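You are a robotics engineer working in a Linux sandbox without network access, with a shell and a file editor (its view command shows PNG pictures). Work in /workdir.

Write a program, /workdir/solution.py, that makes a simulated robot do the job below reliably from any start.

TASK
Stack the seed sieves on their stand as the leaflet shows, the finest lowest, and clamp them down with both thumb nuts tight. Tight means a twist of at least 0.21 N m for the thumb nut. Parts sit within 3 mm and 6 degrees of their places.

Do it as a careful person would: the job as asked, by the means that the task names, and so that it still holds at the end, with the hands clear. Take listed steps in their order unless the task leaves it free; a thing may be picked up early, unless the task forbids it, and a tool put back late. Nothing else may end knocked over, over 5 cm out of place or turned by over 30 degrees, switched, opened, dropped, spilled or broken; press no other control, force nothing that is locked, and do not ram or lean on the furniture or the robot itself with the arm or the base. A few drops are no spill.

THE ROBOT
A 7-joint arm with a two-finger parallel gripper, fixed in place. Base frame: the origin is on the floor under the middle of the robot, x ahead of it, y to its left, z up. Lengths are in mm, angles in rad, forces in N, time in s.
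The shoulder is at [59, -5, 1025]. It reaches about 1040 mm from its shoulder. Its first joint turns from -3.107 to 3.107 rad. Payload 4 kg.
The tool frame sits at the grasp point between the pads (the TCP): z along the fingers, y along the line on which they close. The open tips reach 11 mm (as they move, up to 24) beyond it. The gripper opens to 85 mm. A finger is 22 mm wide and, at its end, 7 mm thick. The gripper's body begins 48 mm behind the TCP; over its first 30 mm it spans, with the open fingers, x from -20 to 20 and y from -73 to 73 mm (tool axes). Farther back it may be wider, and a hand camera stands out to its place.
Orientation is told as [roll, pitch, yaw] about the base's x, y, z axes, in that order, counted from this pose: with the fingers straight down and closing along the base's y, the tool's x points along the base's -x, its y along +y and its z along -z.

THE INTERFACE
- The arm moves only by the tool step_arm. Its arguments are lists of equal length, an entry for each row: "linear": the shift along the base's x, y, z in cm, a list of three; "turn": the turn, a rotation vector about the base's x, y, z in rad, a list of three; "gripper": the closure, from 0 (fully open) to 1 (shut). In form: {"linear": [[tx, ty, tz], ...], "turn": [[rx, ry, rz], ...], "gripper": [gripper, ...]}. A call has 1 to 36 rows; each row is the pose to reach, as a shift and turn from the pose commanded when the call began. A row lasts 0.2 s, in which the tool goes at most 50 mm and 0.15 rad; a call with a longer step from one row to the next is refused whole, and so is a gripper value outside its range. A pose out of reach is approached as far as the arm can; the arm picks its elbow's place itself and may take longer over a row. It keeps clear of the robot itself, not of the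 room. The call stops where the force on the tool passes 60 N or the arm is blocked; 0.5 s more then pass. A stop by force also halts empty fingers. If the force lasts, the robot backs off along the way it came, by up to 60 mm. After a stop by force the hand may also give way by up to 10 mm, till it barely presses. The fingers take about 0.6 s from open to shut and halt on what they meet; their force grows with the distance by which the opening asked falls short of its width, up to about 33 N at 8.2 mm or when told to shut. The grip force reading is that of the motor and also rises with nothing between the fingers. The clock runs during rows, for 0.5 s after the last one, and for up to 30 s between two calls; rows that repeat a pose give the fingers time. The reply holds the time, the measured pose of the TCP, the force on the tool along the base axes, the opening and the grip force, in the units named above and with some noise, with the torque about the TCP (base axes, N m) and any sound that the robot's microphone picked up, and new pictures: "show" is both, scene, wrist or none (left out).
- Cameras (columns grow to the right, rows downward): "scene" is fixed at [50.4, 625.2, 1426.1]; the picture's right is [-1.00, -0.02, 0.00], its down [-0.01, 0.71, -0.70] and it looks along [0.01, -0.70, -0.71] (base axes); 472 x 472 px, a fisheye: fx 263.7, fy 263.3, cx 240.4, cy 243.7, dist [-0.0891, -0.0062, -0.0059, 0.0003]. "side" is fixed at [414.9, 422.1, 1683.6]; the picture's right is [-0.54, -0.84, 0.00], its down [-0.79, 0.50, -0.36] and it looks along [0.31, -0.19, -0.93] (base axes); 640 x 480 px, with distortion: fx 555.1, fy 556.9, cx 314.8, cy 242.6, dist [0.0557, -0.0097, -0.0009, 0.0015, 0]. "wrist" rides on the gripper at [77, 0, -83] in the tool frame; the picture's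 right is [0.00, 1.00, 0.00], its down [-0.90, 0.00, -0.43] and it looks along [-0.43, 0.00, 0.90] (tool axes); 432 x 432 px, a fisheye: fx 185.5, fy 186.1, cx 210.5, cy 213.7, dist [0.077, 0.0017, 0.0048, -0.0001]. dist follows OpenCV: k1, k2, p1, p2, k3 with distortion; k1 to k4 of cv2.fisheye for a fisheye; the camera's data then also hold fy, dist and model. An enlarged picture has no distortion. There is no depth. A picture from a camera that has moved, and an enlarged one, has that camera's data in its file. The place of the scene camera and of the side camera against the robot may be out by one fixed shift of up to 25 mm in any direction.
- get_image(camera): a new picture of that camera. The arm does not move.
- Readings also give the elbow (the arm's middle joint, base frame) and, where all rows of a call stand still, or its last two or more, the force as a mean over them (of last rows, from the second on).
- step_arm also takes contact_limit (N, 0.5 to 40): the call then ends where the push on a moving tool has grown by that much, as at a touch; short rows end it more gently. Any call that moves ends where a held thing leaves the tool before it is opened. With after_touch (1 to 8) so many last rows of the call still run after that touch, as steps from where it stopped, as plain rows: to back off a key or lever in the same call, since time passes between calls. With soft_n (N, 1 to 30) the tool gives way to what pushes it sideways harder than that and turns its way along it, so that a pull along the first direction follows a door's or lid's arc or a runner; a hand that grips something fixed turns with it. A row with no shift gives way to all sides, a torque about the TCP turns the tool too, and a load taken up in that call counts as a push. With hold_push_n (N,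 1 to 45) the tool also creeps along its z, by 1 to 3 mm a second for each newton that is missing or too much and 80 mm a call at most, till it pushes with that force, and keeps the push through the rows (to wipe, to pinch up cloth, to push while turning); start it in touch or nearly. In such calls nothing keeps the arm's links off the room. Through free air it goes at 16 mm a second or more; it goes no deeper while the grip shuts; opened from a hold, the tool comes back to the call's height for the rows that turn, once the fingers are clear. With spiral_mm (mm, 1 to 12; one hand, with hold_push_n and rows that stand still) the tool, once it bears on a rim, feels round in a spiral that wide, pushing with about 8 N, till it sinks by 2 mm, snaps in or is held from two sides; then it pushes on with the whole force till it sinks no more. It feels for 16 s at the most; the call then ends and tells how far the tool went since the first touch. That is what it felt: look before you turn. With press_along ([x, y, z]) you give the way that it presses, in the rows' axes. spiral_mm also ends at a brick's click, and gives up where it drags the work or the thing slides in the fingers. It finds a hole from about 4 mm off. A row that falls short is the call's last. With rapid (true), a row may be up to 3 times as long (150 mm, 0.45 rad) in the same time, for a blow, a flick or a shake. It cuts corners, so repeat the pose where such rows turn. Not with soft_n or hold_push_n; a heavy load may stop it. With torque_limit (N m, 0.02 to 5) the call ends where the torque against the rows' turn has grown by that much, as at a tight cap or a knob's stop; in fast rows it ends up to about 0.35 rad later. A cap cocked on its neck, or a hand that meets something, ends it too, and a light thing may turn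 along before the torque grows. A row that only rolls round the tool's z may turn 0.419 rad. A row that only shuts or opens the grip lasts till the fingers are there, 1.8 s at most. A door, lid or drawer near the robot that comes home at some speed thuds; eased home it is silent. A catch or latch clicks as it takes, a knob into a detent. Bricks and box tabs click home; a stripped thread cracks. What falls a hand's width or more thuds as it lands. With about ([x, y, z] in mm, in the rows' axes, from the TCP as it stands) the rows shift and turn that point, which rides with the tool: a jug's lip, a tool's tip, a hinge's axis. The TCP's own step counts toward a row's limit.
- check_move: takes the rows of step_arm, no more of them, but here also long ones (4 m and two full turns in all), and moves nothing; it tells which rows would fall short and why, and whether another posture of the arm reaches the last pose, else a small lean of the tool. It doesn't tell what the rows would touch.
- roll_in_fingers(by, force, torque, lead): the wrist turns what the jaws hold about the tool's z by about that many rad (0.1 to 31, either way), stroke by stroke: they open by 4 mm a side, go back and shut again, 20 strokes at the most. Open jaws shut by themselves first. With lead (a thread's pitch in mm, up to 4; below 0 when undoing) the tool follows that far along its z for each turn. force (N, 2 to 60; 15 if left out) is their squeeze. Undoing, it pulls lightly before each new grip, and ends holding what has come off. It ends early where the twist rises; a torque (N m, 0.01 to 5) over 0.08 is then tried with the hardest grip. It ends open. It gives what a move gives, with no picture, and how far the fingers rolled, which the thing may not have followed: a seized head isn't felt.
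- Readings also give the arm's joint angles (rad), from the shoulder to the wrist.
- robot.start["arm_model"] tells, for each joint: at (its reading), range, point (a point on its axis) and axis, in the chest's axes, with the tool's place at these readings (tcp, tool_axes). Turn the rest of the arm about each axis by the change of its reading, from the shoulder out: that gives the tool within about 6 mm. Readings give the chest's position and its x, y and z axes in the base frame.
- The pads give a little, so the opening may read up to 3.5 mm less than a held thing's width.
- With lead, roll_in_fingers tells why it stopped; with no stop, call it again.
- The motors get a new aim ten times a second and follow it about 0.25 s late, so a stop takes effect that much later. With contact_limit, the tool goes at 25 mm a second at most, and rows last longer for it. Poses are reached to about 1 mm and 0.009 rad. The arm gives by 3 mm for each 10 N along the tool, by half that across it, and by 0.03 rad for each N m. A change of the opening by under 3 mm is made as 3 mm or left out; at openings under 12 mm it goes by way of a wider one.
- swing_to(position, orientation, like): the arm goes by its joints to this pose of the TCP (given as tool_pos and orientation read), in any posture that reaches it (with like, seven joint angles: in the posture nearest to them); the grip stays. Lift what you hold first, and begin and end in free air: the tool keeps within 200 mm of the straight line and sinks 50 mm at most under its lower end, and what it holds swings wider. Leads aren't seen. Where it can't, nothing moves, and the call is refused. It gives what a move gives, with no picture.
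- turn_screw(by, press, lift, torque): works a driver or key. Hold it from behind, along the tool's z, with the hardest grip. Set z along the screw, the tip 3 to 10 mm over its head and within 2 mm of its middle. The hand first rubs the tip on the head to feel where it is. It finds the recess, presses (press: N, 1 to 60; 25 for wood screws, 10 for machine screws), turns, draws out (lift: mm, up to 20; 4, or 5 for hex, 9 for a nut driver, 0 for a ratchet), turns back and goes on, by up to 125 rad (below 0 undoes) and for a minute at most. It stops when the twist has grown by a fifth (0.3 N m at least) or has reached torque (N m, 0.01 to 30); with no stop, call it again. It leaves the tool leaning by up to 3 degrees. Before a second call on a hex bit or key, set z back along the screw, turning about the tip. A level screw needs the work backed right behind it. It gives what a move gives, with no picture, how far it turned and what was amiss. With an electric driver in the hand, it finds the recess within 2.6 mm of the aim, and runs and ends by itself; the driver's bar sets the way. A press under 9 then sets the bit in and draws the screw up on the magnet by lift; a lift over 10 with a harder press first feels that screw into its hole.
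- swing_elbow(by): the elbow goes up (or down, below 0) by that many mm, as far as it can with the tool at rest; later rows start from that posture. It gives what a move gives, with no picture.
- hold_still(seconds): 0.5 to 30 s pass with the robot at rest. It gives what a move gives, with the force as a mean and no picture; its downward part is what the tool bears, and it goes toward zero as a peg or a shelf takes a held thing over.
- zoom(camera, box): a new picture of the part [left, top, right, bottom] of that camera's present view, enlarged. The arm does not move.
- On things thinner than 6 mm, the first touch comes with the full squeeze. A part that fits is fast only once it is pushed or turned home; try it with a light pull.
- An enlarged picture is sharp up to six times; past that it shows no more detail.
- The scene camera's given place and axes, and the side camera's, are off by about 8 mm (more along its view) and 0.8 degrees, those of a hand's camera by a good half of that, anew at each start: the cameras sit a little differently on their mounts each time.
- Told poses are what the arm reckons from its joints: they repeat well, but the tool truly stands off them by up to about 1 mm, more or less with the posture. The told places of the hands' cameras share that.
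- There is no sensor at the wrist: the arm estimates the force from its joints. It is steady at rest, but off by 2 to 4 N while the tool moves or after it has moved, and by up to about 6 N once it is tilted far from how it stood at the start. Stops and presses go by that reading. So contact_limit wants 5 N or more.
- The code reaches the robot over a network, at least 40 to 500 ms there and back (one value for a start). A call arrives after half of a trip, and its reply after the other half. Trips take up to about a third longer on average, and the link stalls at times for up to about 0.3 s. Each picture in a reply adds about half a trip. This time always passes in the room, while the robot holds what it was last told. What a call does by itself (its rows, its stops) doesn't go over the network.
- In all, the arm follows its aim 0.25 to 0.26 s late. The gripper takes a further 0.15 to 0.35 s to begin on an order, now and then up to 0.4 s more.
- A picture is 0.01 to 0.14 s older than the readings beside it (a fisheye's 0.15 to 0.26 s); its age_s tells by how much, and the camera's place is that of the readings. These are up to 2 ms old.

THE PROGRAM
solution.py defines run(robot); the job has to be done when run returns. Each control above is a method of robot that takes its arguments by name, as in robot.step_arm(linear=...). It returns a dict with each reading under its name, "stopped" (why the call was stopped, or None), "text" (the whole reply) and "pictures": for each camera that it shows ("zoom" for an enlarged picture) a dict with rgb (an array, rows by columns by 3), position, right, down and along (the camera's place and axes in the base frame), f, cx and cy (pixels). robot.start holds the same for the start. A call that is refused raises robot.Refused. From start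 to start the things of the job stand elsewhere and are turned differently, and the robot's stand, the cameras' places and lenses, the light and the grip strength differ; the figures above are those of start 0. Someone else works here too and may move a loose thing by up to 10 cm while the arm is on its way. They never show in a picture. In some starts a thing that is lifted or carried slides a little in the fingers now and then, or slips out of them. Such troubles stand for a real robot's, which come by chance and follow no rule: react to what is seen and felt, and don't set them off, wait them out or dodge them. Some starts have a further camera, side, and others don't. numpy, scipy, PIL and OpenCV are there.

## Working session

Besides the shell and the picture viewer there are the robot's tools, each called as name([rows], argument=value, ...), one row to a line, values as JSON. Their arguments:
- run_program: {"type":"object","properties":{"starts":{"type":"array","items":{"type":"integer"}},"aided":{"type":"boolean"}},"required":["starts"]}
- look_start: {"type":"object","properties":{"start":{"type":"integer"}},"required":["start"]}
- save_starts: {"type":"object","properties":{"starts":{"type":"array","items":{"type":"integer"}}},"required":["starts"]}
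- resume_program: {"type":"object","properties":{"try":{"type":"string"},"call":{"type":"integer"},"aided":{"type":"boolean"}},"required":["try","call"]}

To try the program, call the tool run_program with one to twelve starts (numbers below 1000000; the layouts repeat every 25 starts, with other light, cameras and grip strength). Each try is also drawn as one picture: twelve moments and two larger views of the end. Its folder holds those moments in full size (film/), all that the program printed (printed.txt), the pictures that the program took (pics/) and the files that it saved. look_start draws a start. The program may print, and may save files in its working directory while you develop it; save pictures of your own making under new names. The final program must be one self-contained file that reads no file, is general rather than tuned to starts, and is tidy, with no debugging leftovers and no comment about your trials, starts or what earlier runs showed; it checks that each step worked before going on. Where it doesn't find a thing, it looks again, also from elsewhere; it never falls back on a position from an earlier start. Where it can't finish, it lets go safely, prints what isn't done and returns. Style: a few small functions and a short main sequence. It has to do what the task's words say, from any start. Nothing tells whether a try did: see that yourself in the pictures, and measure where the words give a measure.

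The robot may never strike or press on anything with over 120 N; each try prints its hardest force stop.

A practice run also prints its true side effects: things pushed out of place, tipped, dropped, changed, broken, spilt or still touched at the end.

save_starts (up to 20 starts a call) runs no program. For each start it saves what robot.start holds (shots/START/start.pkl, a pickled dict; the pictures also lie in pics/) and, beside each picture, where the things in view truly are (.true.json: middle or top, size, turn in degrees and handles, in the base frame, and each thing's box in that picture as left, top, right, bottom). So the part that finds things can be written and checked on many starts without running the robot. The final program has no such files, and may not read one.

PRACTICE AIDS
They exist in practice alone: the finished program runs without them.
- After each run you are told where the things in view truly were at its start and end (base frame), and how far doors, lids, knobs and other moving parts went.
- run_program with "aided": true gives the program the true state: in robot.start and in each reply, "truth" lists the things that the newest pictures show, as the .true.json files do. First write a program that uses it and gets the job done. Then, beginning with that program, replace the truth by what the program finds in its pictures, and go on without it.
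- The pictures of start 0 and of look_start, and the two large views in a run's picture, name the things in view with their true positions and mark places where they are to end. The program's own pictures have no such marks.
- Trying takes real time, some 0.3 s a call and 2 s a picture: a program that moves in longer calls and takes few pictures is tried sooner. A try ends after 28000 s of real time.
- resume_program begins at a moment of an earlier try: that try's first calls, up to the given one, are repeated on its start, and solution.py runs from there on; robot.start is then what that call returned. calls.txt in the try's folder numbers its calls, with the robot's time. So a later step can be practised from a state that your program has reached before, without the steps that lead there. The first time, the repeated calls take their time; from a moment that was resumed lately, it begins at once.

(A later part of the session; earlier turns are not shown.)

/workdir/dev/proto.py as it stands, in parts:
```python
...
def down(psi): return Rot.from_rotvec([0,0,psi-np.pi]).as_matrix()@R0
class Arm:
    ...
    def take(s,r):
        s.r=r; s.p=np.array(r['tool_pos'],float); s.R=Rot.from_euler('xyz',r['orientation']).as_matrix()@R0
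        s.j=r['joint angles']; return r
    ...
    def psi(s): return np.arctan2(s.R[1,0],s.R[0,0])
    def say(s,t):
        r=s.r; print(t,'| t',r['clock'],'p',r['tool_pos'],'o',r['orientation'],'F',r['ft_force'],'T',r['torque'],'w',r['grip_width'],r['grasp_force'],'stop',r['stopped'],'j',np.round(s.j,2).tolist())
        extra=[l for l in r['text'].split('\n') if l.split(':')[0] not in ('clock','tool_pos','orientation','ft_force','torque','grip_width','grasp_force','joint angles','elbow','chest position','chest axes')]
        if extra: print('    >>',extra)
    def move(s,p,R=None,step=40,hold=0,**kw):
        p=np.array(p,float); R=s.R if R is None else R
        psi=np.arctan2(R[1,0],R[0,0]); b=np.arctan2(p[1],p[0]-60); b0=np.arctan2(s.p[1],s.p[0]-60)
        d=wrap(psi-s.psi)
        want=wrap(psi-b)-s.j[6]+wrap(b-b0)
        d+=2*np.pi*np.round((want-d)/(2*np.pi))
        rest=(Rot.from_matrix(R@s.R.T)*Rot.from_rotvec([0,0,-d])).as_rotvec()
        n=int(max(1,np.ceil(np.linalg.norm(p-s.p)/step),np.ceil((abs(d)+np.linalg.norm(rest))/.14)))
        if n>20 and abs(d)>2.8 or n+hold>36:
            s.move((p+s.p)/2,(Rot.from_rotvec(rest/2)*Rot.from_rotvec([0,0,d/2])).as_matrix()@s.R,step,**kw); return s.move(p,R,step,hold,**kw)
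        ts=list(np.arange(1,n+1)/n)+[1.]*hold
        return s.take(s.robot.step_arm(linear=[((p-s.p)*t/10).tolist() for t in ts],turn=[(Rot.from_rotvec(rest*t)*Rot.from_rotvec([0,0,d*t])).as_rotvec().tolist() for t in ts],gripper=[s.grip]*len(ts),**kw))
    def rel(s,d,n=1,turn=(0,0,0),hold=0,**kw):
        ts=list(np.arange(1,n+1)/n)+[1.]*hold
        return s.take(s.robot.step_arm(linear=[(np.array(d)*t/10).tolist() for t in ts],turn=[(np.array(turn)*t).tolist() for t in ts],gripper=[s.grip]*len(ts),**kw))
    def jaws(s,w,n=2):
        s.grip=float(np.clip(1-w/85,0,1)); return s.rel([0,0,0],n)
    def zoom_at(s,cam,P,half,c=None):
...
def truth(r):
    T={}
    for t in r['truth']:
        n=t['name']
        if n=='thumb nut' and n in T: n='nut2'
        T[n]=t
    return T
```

run_program(starts=[1], aided=true)

```text
start 1: the program ran to its end; ended at 48 s after 31 calls; force stops 0; side effects: none; picture: runs/005_start1/film.png
truly, at the start (base frame, mm): sieve stand middle [679.0, 140.0, 842.0], turned -90.0 degrees; catch pan middle [604.0, 275.0, 764.0], turned -90.0 degrees; blue sieve middle [749.0, -50.0, 764.0], turned 170.0 degrees; green sieve middle [600.0, 376.0, 764.0], turned 27.0 degrees; yellow sieve middle [612.0, 13.0, 764.0], turned -179.0 degrees; red sieve middle [751.0, 348.0, 764.0], turned -154.0 degrees; sieve lid middle [638.0, -75.0, 761.0], turned 135.0 degrees; clamp bar middle [789.0, 140.0, 765.0], turned -90.0 degrees; thumb nut middle [570.0, 139.0, 757.0], turned 93.0 degrees; thumb nut middle [772.0, 36.0, 757.0], turned -172.0 degrees; sieve board middle [689.0, 140.0, 750.0], turned -90.0 degrees
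truly, at the end (base frame, mm): sieve stand middle [679.0, 140.0, 842.0], turned -90.0 degrees; catch pan middle [680.0, 140.0, 780.0], turned -90.0 degrees; blue sieve middle [749.0, -50.0, 764.0], turned 170.0 degrees; green sieve middle [600.0, 376.0, 764.0], turned 27.0 degrees; yellow sieve middle [612.0, 13.0, 764.0], turned -179.0 degrees; red sieve middle [751.0, 348.0, 764.0], turned -154.0 degrees; sieve lid middle [638.0, -75.0, 761.0], turned 135.0 degrees; clamp bar middle [789.0, 140.0, 765.0], turned -90.0 degrees; thumb nut middle [570.0, 139.0, 757.0], turned 93.0 degrees; thumb nut middle [772.0, 36.0, 757.0], turned -172.0 degrees; sieve board middle [689.0, 140.0, 750.0], turned -90.0 degrees; sieve leaflet middle [1025.0, 152.0, 873.0], turned -95.0 degrees
h as was asked; the commanded pose now lies on the row's line, as far along as the tool got"]
still | t 37.8 p [679.2, 140.7, 791.8] o [0.0, 0.0, -2.358] F [-1.0, 0.1, 2.7] T [0.14, -0.06, 0.11] w 57.2 21.2 stop None j [0.1, 1.04, -0.29, 1.03, 0.28, 1.11, 0.4]
    >> ['mean force: [-1.04, 0.16, 2.76]']
open | t 39.4 p [679.2, 140.7, 791.8] o [0.0, 0.0, -2.358] F [-0.8, 0.3, 2.6] T [0.11, -0.09, 0.12] w 70.9 0.0 stop None j [0.1, 1.04, -0.29, 1.03, 0.28, 1.11, 0.4]
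    >> ['mean force: [-0.83, 0.24, 2.62]', "joints allow a turn about the tool's z of: [4.014, -2.967]"]
k | t 48.1 p [679.0, 139.6, 990.2] o [0.0, 0.0, -2.358] F [-0.2, 0.6, -0.2] T [0.12, 0.04, -0.03] w 70.9 0.1 stop None j [0.13, 0.88, -0.3, 0.69, 0.23, 1.59, 0.47]
    >> ["joints allow a turn about the tool's z of: [3.84, -2.793]"]
[{'name': 'sieve stand', 'centre': [679.0, 140.0, 842.0], 'size': [150.0, 100.0, 185.0], 'yaw': -90.0, 'tilt': 0, 'foot_top_z': [749.0, 934.0]}, {'name': 'catch pan', 'centre': [680.0, 140.0, 780.0], 'size': [58.0, 58.0, 30.0], 'yaw': -90.0, 'tilt': 0, 'foot_top_z': [765.0, 795.0]}, {'name': 'blue sieve', 'centre': [749.0, -50.0, 764.0], 'size': [58.0, 58.0, 30.0], 'yaw': 170.0, 'tilt': 0, 'foot_top_z': [749.0, 779.0]}, {'name': 'green sieve', 'centre': [600.0, 376.0, 764.0], 'size': [58.0, 58.0, 30.0], 'yaw': 27.0, 'tilt': 0, 'foot_top_z': [749.0, 779.0]}, {'name': 'yellow sieve', 'centre': [612.0, 13.0, 764.0], 'size': [58.0, 58.0, 30.0], 'yaw': -179.0, 'tilt': 0, 'foot_top_z': [749.0, 779.0]}, {'name': 'red sieve', 'centre': [751.0, 348.0, 764.0], 'size': [58.0, 58.0, 30.0], 'yaw': -154.0, 'tilt': 0, 'foot_top_z': [749.0, 779.0]}, {'name': 'sieve lid', 'centre': [638.0, -75.0, 761.0], 'size': [58.0, 58.0, 24.0], 'yaw': 135.0, 'tilt': 0, 'foot_top_z': [749.0, 773.0]}, {'name': 'clamp bar', 'centre': [789.0, 140.0, 765.0], 'size': [144.0, 24.0, 12.0], 'yaw': -90.0, 'tilt': 0, 'foot_top_z': [759.0, 771.0]}, {'name': 'thumb nut', 'centre': [570.0, 139.0, 757.0], 'size': [28.0, 28.0, 16.0], 'yaw': 93.0, 'tilt': 0, 'foot_top_z': [749.0, 765.0]}, {'name': 'thumb nut', 'centre': [772.0, 36.0, 757.0], 'size': [28.0, 28.0, 16.0], 'yaw': -172.0, 'tilt': 0, 'foot_top_z': [749.0, 765.0]}, {'name': 'sieve board', 'centre': [689.0, 140.0, 750.0], 'size':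 [540.0, 310.0, 18.0], 'yaw': -90.0, 'tilt': 0, 'foot_top_z': [741.0, 759.0]}, {'name': 'sieve leaflet', 'centre': [1025.0, 152.0, 873.0], 'size': [420.0, 193.0, 265.0], 'yaw': -95.0, 'tilt': 0, 'foot_top_z': [740.0, 1005.0]}]
```

```bash
cd /workdir; cut -c1-330 runs/005_start1/printed.txt | head -40; ls runs/005_start1/pics | grep png | tr '\n' ' '; cat > dev/mont.py <<'E'
import sys,cv2,numpy as np,glob
def mont(files,out,cols=4,size=432):
    ims=[]
    for f in files:
        im=cv2.imread(f) if isinstance(f,str) else f
        s=size/max(im.shape[:2]); im=cv2.resize(im,None,fx=s,fy=s,interpolation=cv2.INTER_AREA if s<1 else cv2.INTER_CUBIC)
        c=np.zeros((size,size,3),np.uint8); c[:im.shape[0],:im.shape[1]]=im[:size,:size]
        if isinstance(f,str): cv2.putText(c,f.split('/')[-1][:-4],(3,14),0,.5,(0,255,255),1)
        ims.append(c)
    while len(ims)%cols: ims.append(np.zeros_like(ims[0]))
    cv2.imwrite(out,np.vstack([np.hstack(ims[i:i+cols]) for i in range(0,len(ims),cols)]))
if __name__=='__main__':
    d=sys.argv[1]; cols=int(sys.argv[2]); size=int(sys.argv[3])
    fs=[sorted(glob.glob(f'{d}/pics/{int(n):03d}_*.png'))[-1] for n in sys.argv[4:]]
    mont(fs,'/workdir/pics/a.png',cols,size)
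E
python3 dev/mont.py runs/005_start1 4 432 $(seq 1 20)
```

```text
a | t 2.7 p [559.6, 140.0, 1079.6] o [0.002, -0.002, -1.372] F [-1.5, -0.1, 1.4] T [0.15, -0.21, 0.11] w 85.3 0.0 stop None j [-0.02, 0.57, -0.59, 1.06, 0.31, 1.59, 1.29]
    >> ["joints allow a turn about the tool's z of: [4.712, -2.094]"]
b | t 6.8 p [560.2, 140.1, 1080.3] o [-0.002, 0.003, -3.14] F [-0.2, 0.1, 0.6] T [0.16, 0.04, 0.11] w 85.3 0.0 stop None j [0.17, 0.52, -0.19, 1.07, 0.09, 1.56, -0.34]
    >> ["joints allow a turn about the tool's z of: [2.967, -3.84]"]
c | t 8.5 p [602.4, 139.4, 1000.1] o [0.0, -0.004, 3.136] F [-1.1, -0.2, 2.1] T [0.09, -0.17, 0.01] w 85.3 0.1 stop None j [0.16, 0.65, -0.17, 1.1, 0.1, 1.41, -0.32]
    >> ["joints allow a turn about the tool's z of: [3.142, -3.84]"]
d | t 10.8 p [678.5, 140.7, 979.6] o [0.002, 0.002, -3.136] F [-1.8, 0.9, 0.2] T [0.0, -0.28, 0.08] w 85.3 0.0 stop None j [0.17, 0.87, -0.15, 0.73, 0.12, 1.54, -0.27]
    >> ["joints allow a turn about the tool's z of: [2.967, -3.491]"]
e | t 14.0 p [603.9, 274.6, 980.7] o [-0.001, 0.0, -2.356] F [-0.7, -0.2, 0.4] T [0.2, -0.2, 0.0] w 85.3 0.1 stop None j [0.33, 0.81, -0.34, 0.88, 0.24, 1.48, 0.19]
    >> ["joints allow a turn about the tool's z of: [3.665, -3.142]"]
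f | t 15.7 p [604.1, 275.1, 829.3] o [-0.004, 0.0, -2.36] F [-0.2, 0.6, 0.0] T [0.1, -0.04, -0.04] w 85.3 0.1 stop None j [0.32, 0.93, -0.3, 1.14, 0.27, 1.11, 0.15]
    >> ["joints allow a turn about the tool's z of: [3.84, -3.316]"]
g | t 17.8 p [604.4, 274.4, 774.5] o [0.003, 0.002, -2.351] F [-0.9, 0.2, 1.1] T [0.13, -0.03, 0.11] w 85.3 0.0 stop None j [0.33, 1.0, -0.28, 1.18, 0.29, 1.0, 0.14]
    >> ["joints allow a turn about the tool's z of: [3.84, -3.316]"]
shut | t 20.0 p [604.2, 274.4, 775.1] o [0.002, 0.002, -2.351] F [-1.5, 0.3, 0.4] T [0.18, -0.07, 0.03] w 57.2 21.6 stop None j [0.33, 1.0, -0.29, 1.18, 0.29, 1.0, 0.14]
    >> ['mean force: [-1.39, 0.16, 0.63]', "joints allow a turn about the tool's z of: [3.84, -3.316]"]
lift | t 21.3 p [604.1, 274.9, 835.6] o [0.002, 0.002, -2.351] F [-1.7, 0.0, 0.3] T [0.16, -0.24, -0.09] w 57.2 21.4 stop None j [0.33, 0.92, -0.3, 1.14, 0.27, 1.12, 0.16]
    >> ["joints allow a turn about the tool's z of: [3.84, -3.316]"]
over | t 25.4 p [679.2, 138.9, 989.9] o [0.0, 0.003, -2.358] F [-0.9, 1.2, -0.1] T [0.05, -0.07, 0.0] w 57.2 21.7 stop None j [0.12, 0.88, -0.33, 0.7, 0.25, 1.58, 0.46]
    >> ["joints allow a turn about the tool's z of: [3.84, -2.793]"]
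h | t 26.7 p [679.1, 140.5, 929.9] o [0.004, 0.002, -2.349] F [-0.3, 1.6, 0.4] T [0.11, -0.08, -0.04] w 57.2 21.5 stop None j [0.1, 0.9, -0.32, 0.85, 0.26, 1.41, 0.44]
    >> ["joints allow a turn about the tool's z of: [3.84, -2.793]"]
i | t 32.2 p [678.5, 140.0, 809.8] o [0.002, 0.0, -2.358] F [-0.6, 1.7, 1.4] T [-0.01, -0.06, 0.14] w 57.2 22.4 stop None j [0.1, 1.01, -0.3, 1.03, 0.28, 1.14, 0.4]
    >> ["joints allow a turn about the tool's z of: [4.014, -2.967]"]
j | t 36.4 p [679.1, 140.7, 791.8] o [0.0, 0.0, -2.358] F [-1.2, 0.1, 3.4] T [0.14, -0.07, 0.13] w 57.2 21.7 stop stopped in row 12: the force on the tool changed by as much as was asked; the commanded pose now lies on the row's line, as far along as the tool got j [0.1, 1.04, -0.29, 1.03, 0.28, 1.11, 0.4]
    >> ["joints allow a turn about the tool's z of: [4.014, -2.967]", "stopped in row 12: the force on the tool changed by as much as was asked; the commanded pose now lies on the row's line, as far along as the tool got"]
still | t 37.8 p [679.2, 140.7, 791.8] o [0.0, 0.0, -2.358] F [-1.0, 0.1, 2.7] T [0.14, -0.06, 0.11] w 57.2 21.2 stop None j [0.1, 1.04, -0.29, 1.03, 0.28, 1.11, 0.4]
    >> ['mean force: [-1.04, 0.16, 2.76]']
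open | t 39.4 p [679.2, 140.7, 791.8] o [0.0, 0.0, -2.358] F [-0.8, 0.3, 2.6] T [0.11, -0.09, 0.12] w 70.9 0.0 stop None j [0.1, 1.04, -0.29, 1.03, 0.28, 1.11, 0.4]
    >> ['mean force: [-0.83, 0.24, 2.62]', "joints allow a turn about the tool's z of: [4.014, -2.967]"]
k | t 48.1 p [679.0, 139.6, 990.2] o [0.0, 0.0, -2.358] F [-0.2, 0.6, -0.2] T [0.12, 0.04, -0.03] w 70.9 0.1 stop None j [0.13, 0.88, -0.3, 0.69, 0.23, 1.59, 0.47]
    >> ["joints allow a turn about the tool's z of: [3.84, -2.793]"]
[{'name': 'sieve stand', 'centre': [679.0, 140.0, 842.0], 'size': [150.0, 100.0, 185.0], 'yaw': -90.0, 'tilt': 0, 'foot_top_z': [749.0, 934.0]}, {'name': 'catch pan', 'centre': [680.0, 140.0, 780.0], 'size': [58.0, 58.0, 30.0], 'yaw': -90.0, 'tilt': 0, 'foot_top_z': [765.0, 795.0]}, {'name': 'blue sieve', 'centre': [749.0, -50.0
000_scene.png 000_side.png 000_wrist.png 002_zoom.png 003_zoom.png 006_zoom.png 007_wrist.png 008_zoom.png 009_zoom.png 010_zoom.png 011_wrist.png 012_zoom.png 013_zoom.png 014_zoom.png 017_wrist.png 018_zoom.png 022_wrist.png 023_zoom.png 024_zoom.png 027_wrist.png 029_wrist.png 031_zoom.png 032_zoom.png 033_wrist.png 037_wrist.png Traceback (most recent call last):
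  File "/workdir/dev/mont.py", line 14, in <module>
    fs=[sorted(glob.glob(f'{d}/pics/{int(n):03d}_*.png'))[-1] for n in sys.argv[4:]]
        ~~~~~~~~~~~~~~~~~~~~~~~~~~~~~~~~~~~~~~~~~~~~~~~~~^^^^
IndexError: list index out of range
```

View /workdir/pics/a.png

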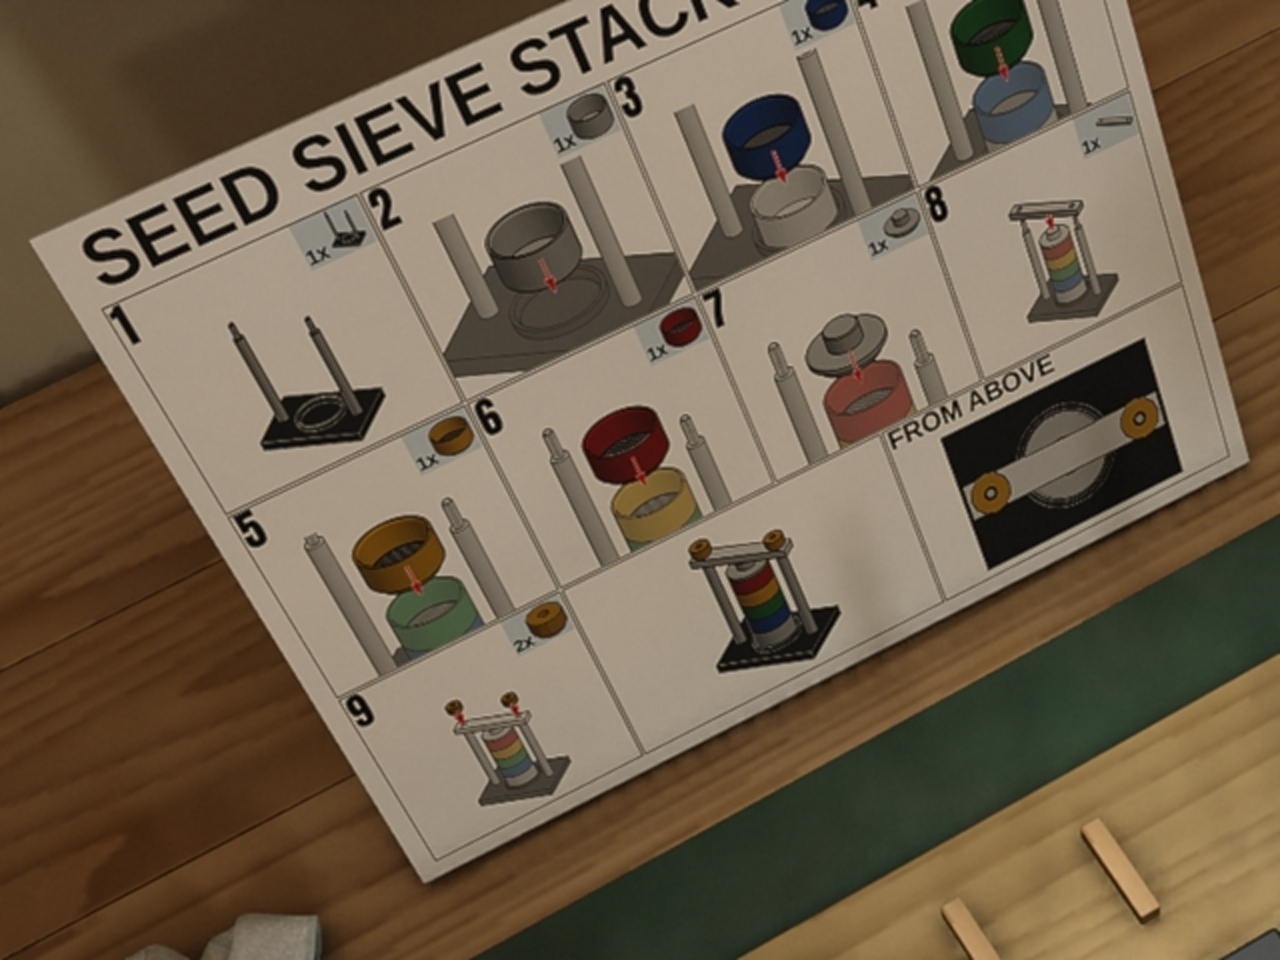

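```bash
cd /workdir; sed -i "s|fs=\[sorted(glob.glob(f'{d}/pics/{int(n):03d}_\*.png'))\[-1\] for n in sys.argv\[4:\]\]|fs=[f for n in sys.argv[4:] for f in sorted(glob.glob(f'{d}/pics/{int(n):03d}_*.png'))]|" dev/mont.py; python3 dev/mont.py runs/005_start1 4 432 2 3 6 8 9 11 12 13 14 18 22 23 24 29 31 32
```

```text
(no output)
```

View /workdir/pics/a.png

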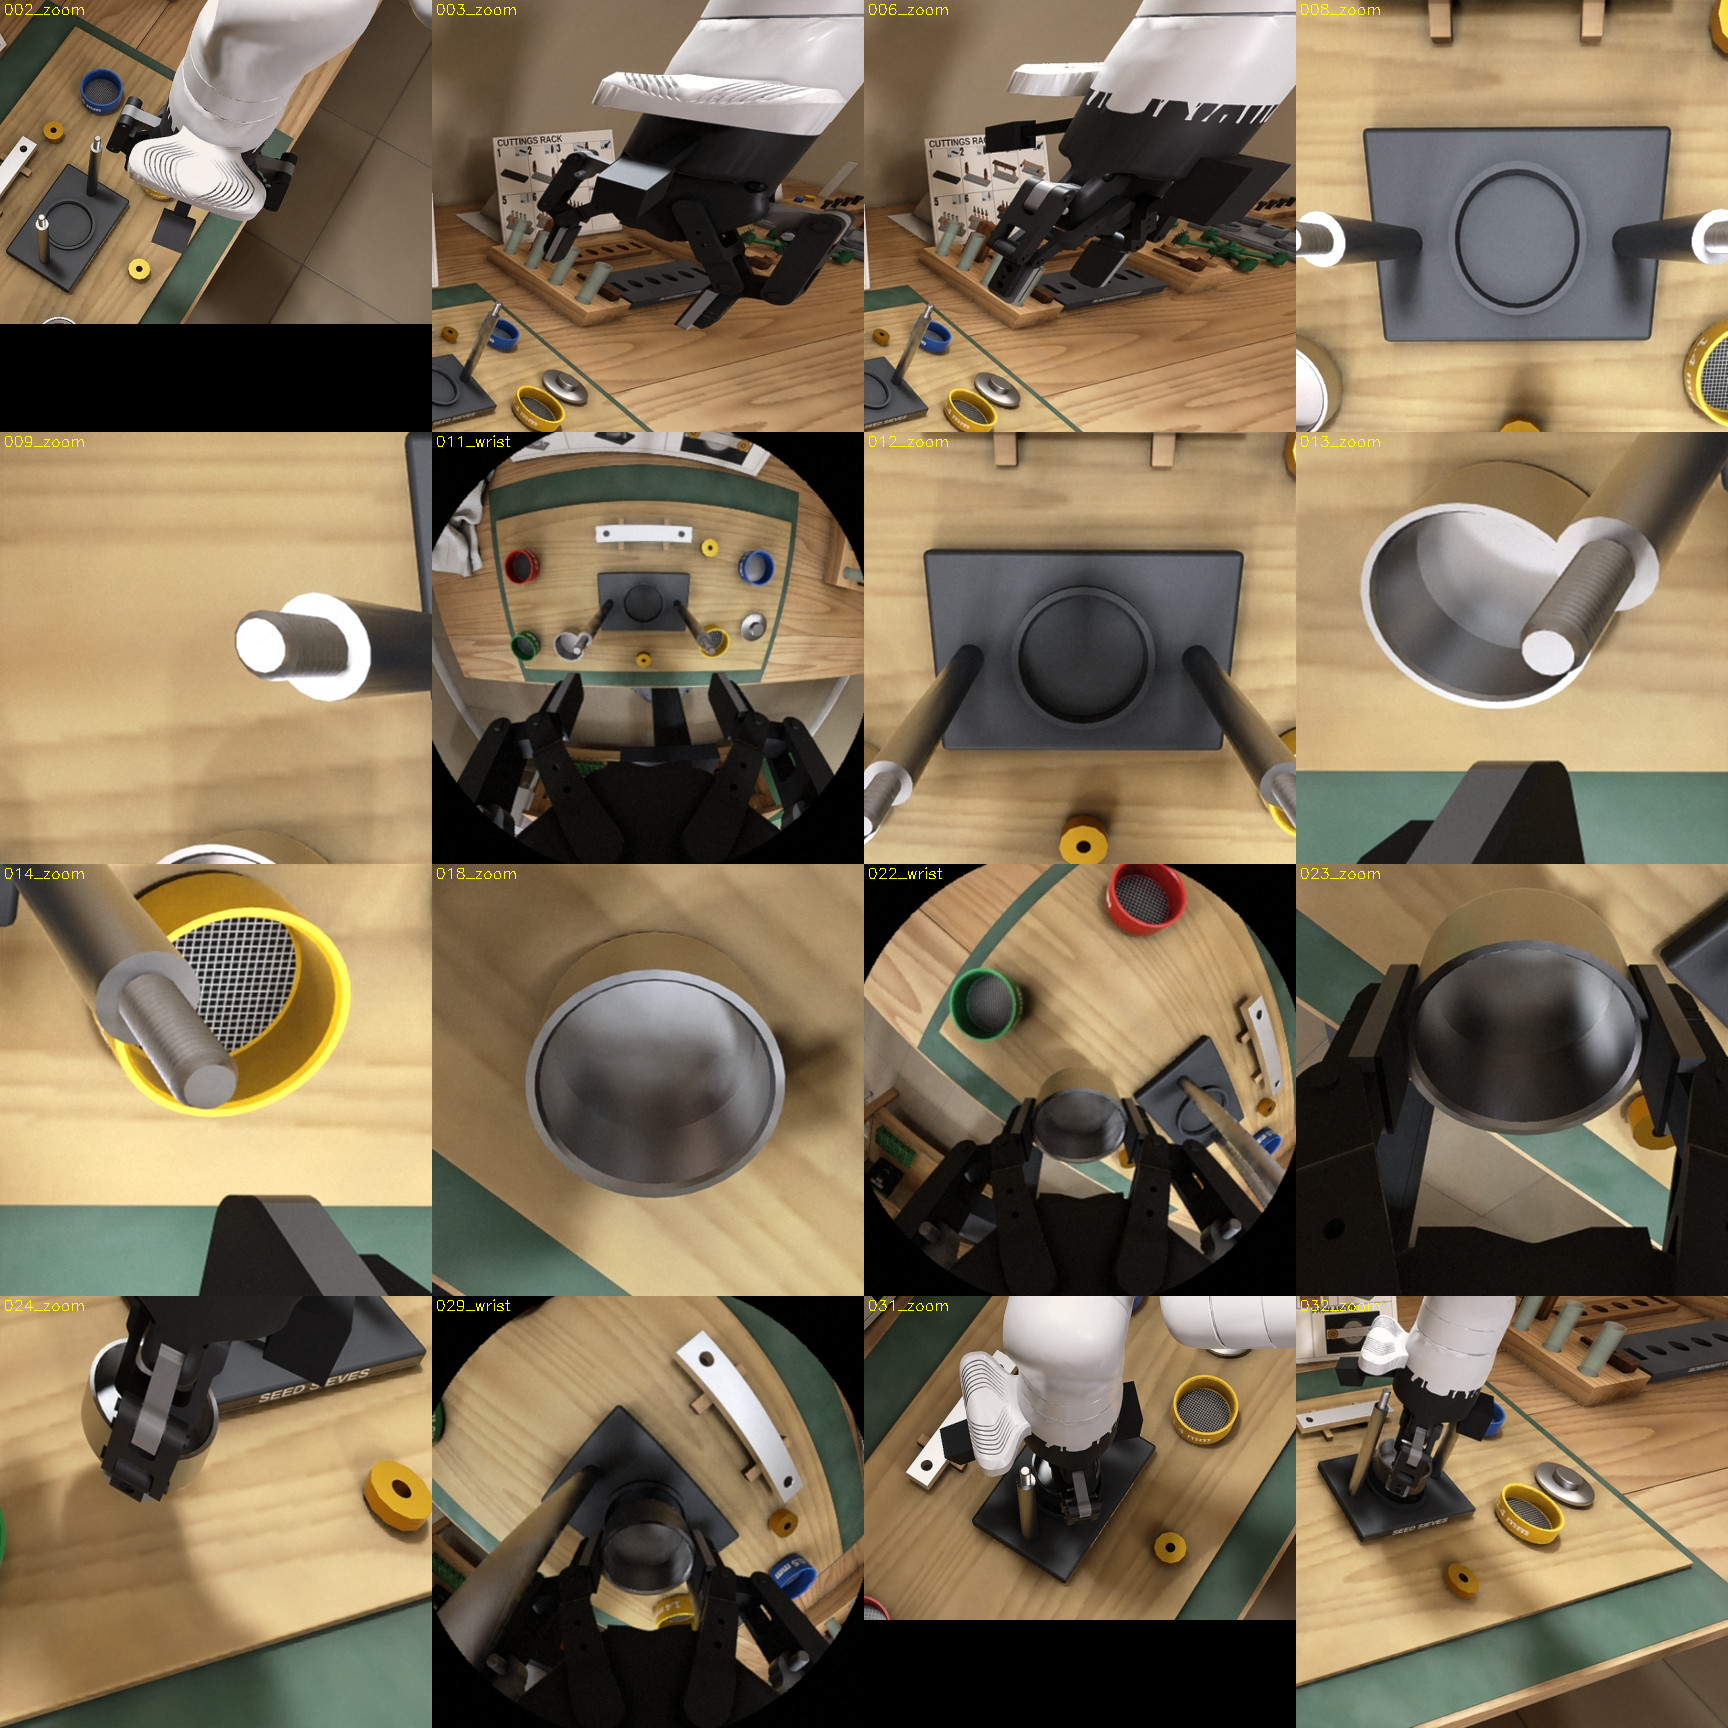

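```bash
cd /workdir; python3 - <<'E'
s=open('dev/proto.py').read()
i=s.index("    def say"); j=s.index("    def move")
s=s[:i]+'''    def say(s,t):
        r=s.r; print(t,'t',r['clock'],r['tool_pos'],'F',r['ft_force'],'T',r['torque'],'w',r['grip_width'],r['grasp_force'],'STOP' if r['stopped'] else '')
        extra=[l for l in r['text'].split('\\n') if l.split(':')[0] not in ('clock','tool_pos','orientation','ft_force','torque','grip_width','grasp_force','joint angles','elbow','chest position','chest axes','mean force') and 'joints allow' not in l and 'changed by as much' not in l]
        if extra: print('    >>',extra)
'''+s[j:]
open('dev/proto.py','w').write(s)
E
cat dev/proto.py > solution.py; cat >> solution.py <<'E'
def show(a,name):
    r=a.robot.get_image(camera='side')
    print('  TRUTH',[(t['name'],t['centre'],t['yaw'],t['tilt']) for t in r['truth'] if name in t['name']])
def run(robot):
    a=Arm(robot); T=truth(robot.start)
    S=np.array(T['sieve stand']['centre'])
    a.move([560,140,1080],down(0))
    top=765
    for name in ['catch pan','blue sieve','green sieve','yellow sieve','red sieve','sieve lid']:
        P=np.array(T[name]['centre']); psi=np.pi/4
        a.jaws(85 if 'lid' not in name else 50)
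        a.move([P[0],P[1],980],down(psi))
        a.move([P[0],P[1],830],down(psi)); a.zoom_at('wrist',P,50)
        z=777 if 'lid' not in name else 780
        a.move([P[0],P[1],z],down(psi),step=15)
        a.jaws(0); a.say('shut '+name)
        a.rel([0,0,60],3); a.zoom_at('wrist',a.p,45); a.zoom_at('scene',a.p,45)
        a.move([P[0],P[1],990],down(psi))
        a.move([S[0],S[1],990],down(psi))
        a.move([S[0],S[1],top+z-749+10],down(psi),step=10)
        a.move([S[0],S[1],top+z-749+5],down(psi),step=10)
        a.rel([0,0,-20],10,contact_limit=6); a.say('touch')
        top=a.p[2]-z+779
        a.jaws(70 if 'lid' not in name else 40); a.say('open')
        a.move([S[0],S[1],990],down(psi),step=10); a.zoom_at('wrist',[S[0],S[1],top],50)
        show(a,name)
    P=np.array(T['clamp bar']['centre']); psi=np.pi/2
    a.jaws(50)
    a.move([P[0],P[1],980],down(psi))
    a.move([P[0],P[1],850],down(psi),show='wrist'); a.zoom_at('wrist',P,90)
    a.move([P[0],P[1],P[2]+14],down(psi),step=15)
    a.jaws(0); a.say('shut bar')
    a.rel([0,0,60],3,show='wrist'); a.zoom_at('wrist',a.p+[0,30,-10],70); a.zoom_at('scene',a.p,80)
    a.move([P[0],P[1],990],down(psi))
    a.move([S[0],S[1],990],down(psi))
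    a.move([S[0],S[1],934+20+4],down(psi),step=10,show='wrist'); a.zoom_at('wrist',a.p+[0,60,-10],25);a.zoom_at('wrist',a.p+[0,-60,-10],25); a.zoom_at('scene',a.p,80)
    a.rel([0,0,-40],20,contact_limit=6); a.say('touch'); a.zoom_at('scene',a.p,80)
    a.jaws(40); a.say('open')
    a.move([S[0],S[1],990],down(psi),step=10,show='wrist'); a.zoom_at('scene',[S[0],S[1],920],80)
    show(a,'bar')
    for name,sg in (('thumb nut',1),('nut2',-1)):
        P=np.array(T[name]['centre']); psi=np.pi/4
        a.jaws(50)
        a.move([P[0],P[1],980],down(psi))
        a.move([P[0],P[1],830],down(psi)); a.zoom_at('wrist',P,30)
        a.move([P[0],P[1],775],down(psi),step=15)
        a.jaws(0); a.say('shut '+name)
        a.rel([0,0,60],3); a.zoom_at('wrist',a.p+[0,0,-15],30); a.zoom_at('scene',a.p,45)
        a.move([P[0],P[1],990],down(psi))
        Q=S+[0,60*sg,0]
        a.move([Q[0],Q[1],990],down(psi))
        a.move([Q[0],Q[1],934+26+5],down(psi),step=10); a.zoom_at('wrist',a.p+[0,0,-20],30)
        a.rel([0,0,-30],15,contact_limit=6); a.say('touch'); a.zoom_at('scene',a.p,45)
        for k in range(4):
            a.take(robot.roll_in_fingers(by=20,force=15,torque=.3,lead=1.25)); a.say('roll'); print(a.r['stopped'])
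            a.zoom_at('scene',a.p,45)
            if a.r['stopped']: break
        a.grip=1-a.r['grip_width']/85
        a.rel([0,0,40],4)
        show(a,'nut')
E
```

```text
(no output)
```

run_program(starts=[1], aided=true)

```text
start 1: the program ran to its end; ended at 307 s after 169 calls; force stops 0; side effects: none; picture: runs/006_start1/film.png
truly, at the start (base frame, mm): sieve stand middle [679.0, 140.0, 842.0], turned -90.0 degrees; catch pan middle [604.0, 275.0, 764.0], turned -90.0 degrees; blue sieve middle [749.0, -50.0, 764.0], turned 170.0 degrees; green sieve middle [600.0, 376.0, 764.0], turned 27.0 degrees; yellow sieve middle [612.0, 13.0, 764.0], turned -179.0 degrees; red sieve middle [751.0, 348.0, 764.0], turned -154.0 degrees; sieve lid middle [638.0, -75.0, 761.0], turned 135.0 degrees; clamp bar middle [789.0, 140.0, 765.0], turned -90.0 degrees; thumb nut middle [570.0, 139.0, 757.0], turned 93.0 degrees; thumb nut middle [772.0, 36.0, 757.0], turned -172.0 degrees; sieve board middle [689.0, 140.0, 750.0], turned -90.0 degrees
truly, at the end (base frame, mm): sieve stand middle [682.0, 139.0, 842.0], turned -88.0 degrees; catch pan middle [705.0, 323.0, 764.0], turned -88.0 degrees; blue sieve middle [680.0, 139.0, 780.0], turned 173.0 degrees; green sieve middle [680.0, 139.0, 804.0], turned 36.0 degrees; yellow sieve middle [679.0, 139.0, 828.0], turned -180.0 degrees; red sieve middle [755.0, 352.0, 764.0], turned -158.0 degrees; sieve lid middle [679.0, 139.0, 849.0], turned 137.0 degrees; clamp bar middle [789.0, 140.0, 765.0], turned -90.0 degrees; thumb nut middle [677.0, 264.0, 757.0], turned 68.0 degrees; thumb nut middle [648.0, 66.0, 780.0], turned -65.0 degrees; sieve board middle [689.0, 140.0,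 750.0], turned -90.0 degrees; sieve leaflet middle [1025.0, 152.0, 873.0], turned -95.0 degrees; clear tube middle [776.0, -275.0, 806.0], turned -90.0 degrees; clear tube middle [836.0, -275.0, 806.0], turned -90.0 degrees
] w 57.6 21.8 
open t 91.4 [678.7, 140.2, 819.3] F [-0.7, 1.8, 1.3] T [0.06, -0.11, 0.22] w 69.8 0.2 
  TRUTH [('green sieve', [679.0, 139.0, 804.0], 33.0, 0)]
shut yellow sieve t 105.2 [611.6, 10.4, 778.3] F [-2.6, -3.7, 6.6] T [0.3, 0.11, 0.04] w 57.2 21.8 
touch t 118.5 [679.6, 140.2, 842.2] F [0.4, 0.7, 2.5] T [0.1, 0.02, 0.01] w 57.2 21.3 STOP
open t 120.9 [678.6, 140.4, 843.6] F [0.5, 0.4, 1.1] T [0.16, 0.08, 0.07] w 70.9 0.1 
  TRUTH [('yellow sieve', [681.0, 140.0, 828.0], -179.0, 0)]
shut red sieve t 135.7 [720.2, 266.0, 914.9] F [-0.8, -0.2, 2.6] T [0.12, -0.18, 0.1] w 0.0 16.2 
touch t 147.8 [678.5, 140.1, 856.7] F [-0.4, 0.3, 2.5] T [0.1, 0.02, 0.11] w 0.0 16.7 
open t 149.8 [679.1, 140.3, 857.5] F [-0.8, 1.4, 2.1] T [0.01, -0.12, 0.03] w 70.6 0.1 
  TRUTH [('red sieve', [751.0, 348.0, 764.0], -154.0, 0)]
shut sieve lid t 163.2 [638.6, -75.1, 784.0] F [-1.1, 2.3, 7.6] T [-0.08, -0.03, 0.08] w 25.9 21.8 
touch t 175.2 [679.0, 139.9, 874.3] F [-0.8, 1.2, 1.3] T [-0.01, 0.0, 0.1] w 25.9 22.1 
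open t 177.0 [679.1, 140.0, 874.4] F [-0.7, 1.3, 1.6] T [0.0, -0.01, 0.1] w 40.0 0.0 
  TRUTH [('sieve lid', [679.0, 139.0, 849.0], 137.0, 0)]
shut bar t 193.4 [778.4, 139.0, 812.3] F [-0.2, 1.6, -0.1] T [0.04, 0.08, 0.06] w 0.0 15.9 
touch t 207.8 [679.9, 139.1, 917.2] F [-0.8, 1.5, 1.6] T [-0.11, -0.04, 0.14] w 0.0 15.6 
open t 210.0 [680.1, 139.1, 917.6] F [-0.7, 1.6, 1.6] T [-0.1, -0.03, 0.14] w 40.0 0.0 
  TRUTH [('clamp bar', [789.0, 140.0, 765.0], -90.0, 0)]
shut thumb nut t 222.0 [570.2, 139.3, 774.8] F [-1.4, 1.3, 0.8] T [0.1, -0.12, 0.16] w 27.4 21.7 
touch t 231.8 [678.9, 200.2, 959.9] F [-0.9, 0.7, 3.2] T [0.2, -0.07, 0.17] w 27.4 21.5 STOP
roll t 256.1 [679.2, 200.1, 958.1] F [-2.0, 1.1, 1.3] T [-0.01, -0.15, 0.09] w 0.0 16.4 STOP
    >> ['heard: thud', 'fingers rolled: 3.491', 'strokes: 2', 'stopped: the grip shut on nothing']
the grip shut on nothing
  TRUTH [('thumb nut', [677.0, 264.0, 757.0], 68.0, 0), ('thumb nut', [772.0, 36.0, 757.0], -172.0, 0)]
shut nut2 t 269.2 [771.5, 35.0, 774.2] F [-0.1, 0.8, 0.9] T [0.01, 0.06, 0.11] w 27.7 21.6 
touch t 280.5 [679.1, 80.5, 958.9] F [-0.4, 1.0, 2.5] T [0.19, 0.12, 0.21] w 27.7 22.1 STOP
roll t 304.4 [678.6, 80.5, 958.2] F [-0.5, 1.5, 0.8] T [-0.1, 0.01, 0.05] w 0.0 17.6 STOP
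    >> ['heard: thud', 'fingers rolled: 3.84', 'strokes: 2', 'stopped: the grip shut on nothing']
the grip shut on nothing
  TRUTH [('thumb nut', [677.0, 264.0, 757.0], 68.0, 0), ('thumb nut', [648.0, 66.0, 780.0], -65.0, 90)]
```

```bash
cd /workdir; head -14 runs/006_start1/printed.txt | cut -c1-250; sed -n 1,24p runs/006_start1/calls.txt | cut -c1-200; ls runs/006_start1/pics | grep png | tr '\n' ' '
```

```text
shut catch pan t 14.9 [603.1, 275.0, 776.8] F [-1.1, 0.6, 1.1] T [0.18, -0.09, 0.11] w 0.0 15.8 
touch t 28.2 [679.6, 139.7, 789.2] F [-0.8, 1.1, 2.1] T [0.05, 0.03, 0.2] w 0.0 16.4 STOP
open t 30.0 [679.2, 139.8, 789.0] F [-1.0, 1.3, 0.3] T [-0.02, -0.14, 0.1] w 69.8 0.0 
  TRUTH [('catch pan', [692.0, 291.0, 764.0], -92.0, 0)]
shut blue sieve t 45.1 [749.2, -49.9, 777.2] F [-2.1, 1.3, 1.3] T [-0.06, -0.11, 0.06] w 58.0 22.2 
touch t 59.4 [678.8, 139.9, 804.8] F [0.2, 1.1, 1.9] T [0.07, 0.12, 0.13] w 58.0 21.9 
open t 61.0 [678.7, 139.9, 804.7] F [-0.2, 1.5, 2.2] T [0.03, 0.07, 0.12] w 69.8 0.0 
  TRUTH [('blue sieve', [679.0, 138.0, 780.0], 170.0, 0)]
shut green sieve t 76.2 [599.6, 377.0, 777.0] F [-0.4, 0.7, -0.2] T [0.12, 0.01, -0.02] w 58.0 21.1 
touch t 89.8 [678.7, 140.3, 819.3] F [-0.8, 1.7, 1.0] T [0.06, -0.1, 0.21] w 57.6 21.8 
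open t 91.4 [678.7, 140.2, 819.3] F [-0.7, 1.8, 1.3] T [0.06, -0.11, 0.22] w 69.8 0.2 
  TRUTH [('green sieve', [679.0, 139.0, 804.0], 33.0, 0)]
shut yellow sieve t 105.2 [611.6, 10.4, 778.3] F [-2.6, -3.7, 6.6] T [0.3, 0.11, 0.04] w 57.2 21.8 
touch t 118.5 [679.6, 140.2, 842.2] F [0.4, 0.7, 2.5] T [0.1, 0.02, 0.01] w 57.2 21.3 STOP
1 3.1 s step_arm
2 6.3 s step_arm
3 7.5 s step_arm
4 9.5 s step_arm
5 11.0 s step_arm
6 11.3 s zoom
7 12.9 s step_arm
8 14.9 s step_arm
9 16.3 s step_arm
10 16.5 s zoom
11 16.9 s zoom
12 18.6 s step_arm
13 20.2 s step_arm
14 24.8 s step_arm
15 25.9 s step_arm
16 28.2 s step_arm
17 30.0 s step_arm
18 35.0 s step_arm
19 35.3 s zoom
20 35.6 s get_image
21 37.3 s step_arm
22 39.5 s step_arm
23 41.4 s step_arm
24 41.7 s zoom
000_scene.png 000_side.png 000_wrist.png 007_zoom.png 012_zoom.png 013_zoom.png 024_zoom.png 026_side.png 031_zoom.png 036_zoom.png 037_zoom.png 047_zoom.png 048_side.png 054_zoom.png 059_zoom.png 060_zoom.png 070_zoom.png 071_side.png 076_zoom.png 081_zoom.png 082_zoom.png 093_zoom.png 094_side.png 098_zoom.png 103_zoom.png 104_zoom.png 114_zoom.png 115_side.png 120_zoom.png 124_zoom.png 125_zoom.png 135_zoom.png 136_side.png 139_wrist.png 141_zoom.png 144_wrist.png 145_zoom.png 146_zoom.png 150_wrist.png 151_zoom.png 152_zoom.png 153_zoom.png 155_zoom.png 158_wrist.png 159_zoom.png 160_side.png 164_zoom.png 169_zoom.png 170_zoom.png 174_zoom.png 176_zoom.png 179_zoom.png 181_side.png 185_zoom.png 190_zoom.png 191_zoom.png 195_zoom.png 197_zoom.png 200_zoom.png 202_side.png 
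```

View /workdir/runs/006_start1/film.png

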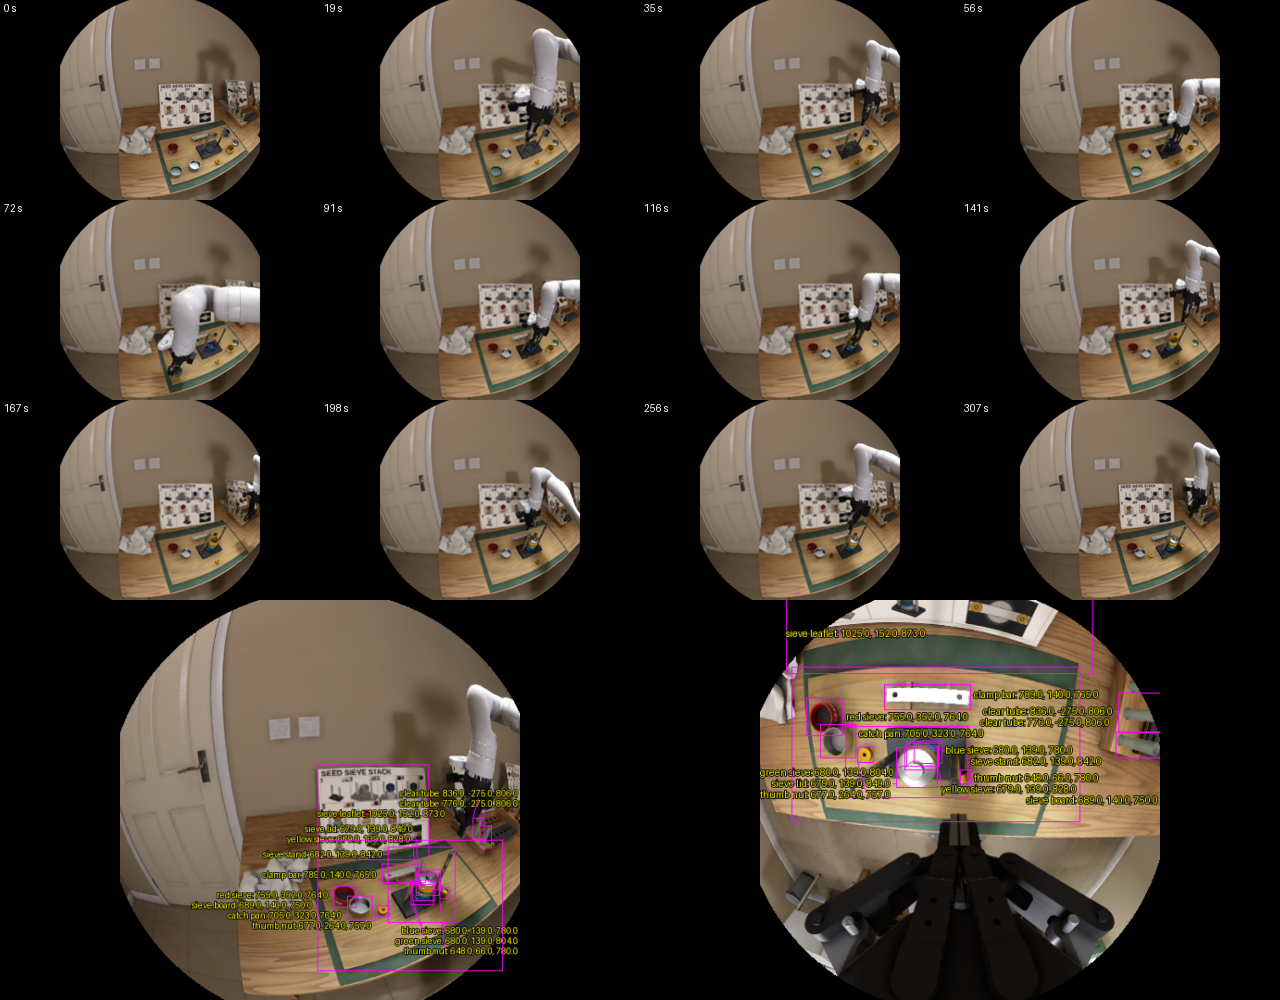

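```bash
cd /workdir; python3 dev/mont.py runs/006_start1 4 400 31 36 37 60 120 124 125 141 164 169 174 176
```

```text
(no output)
```

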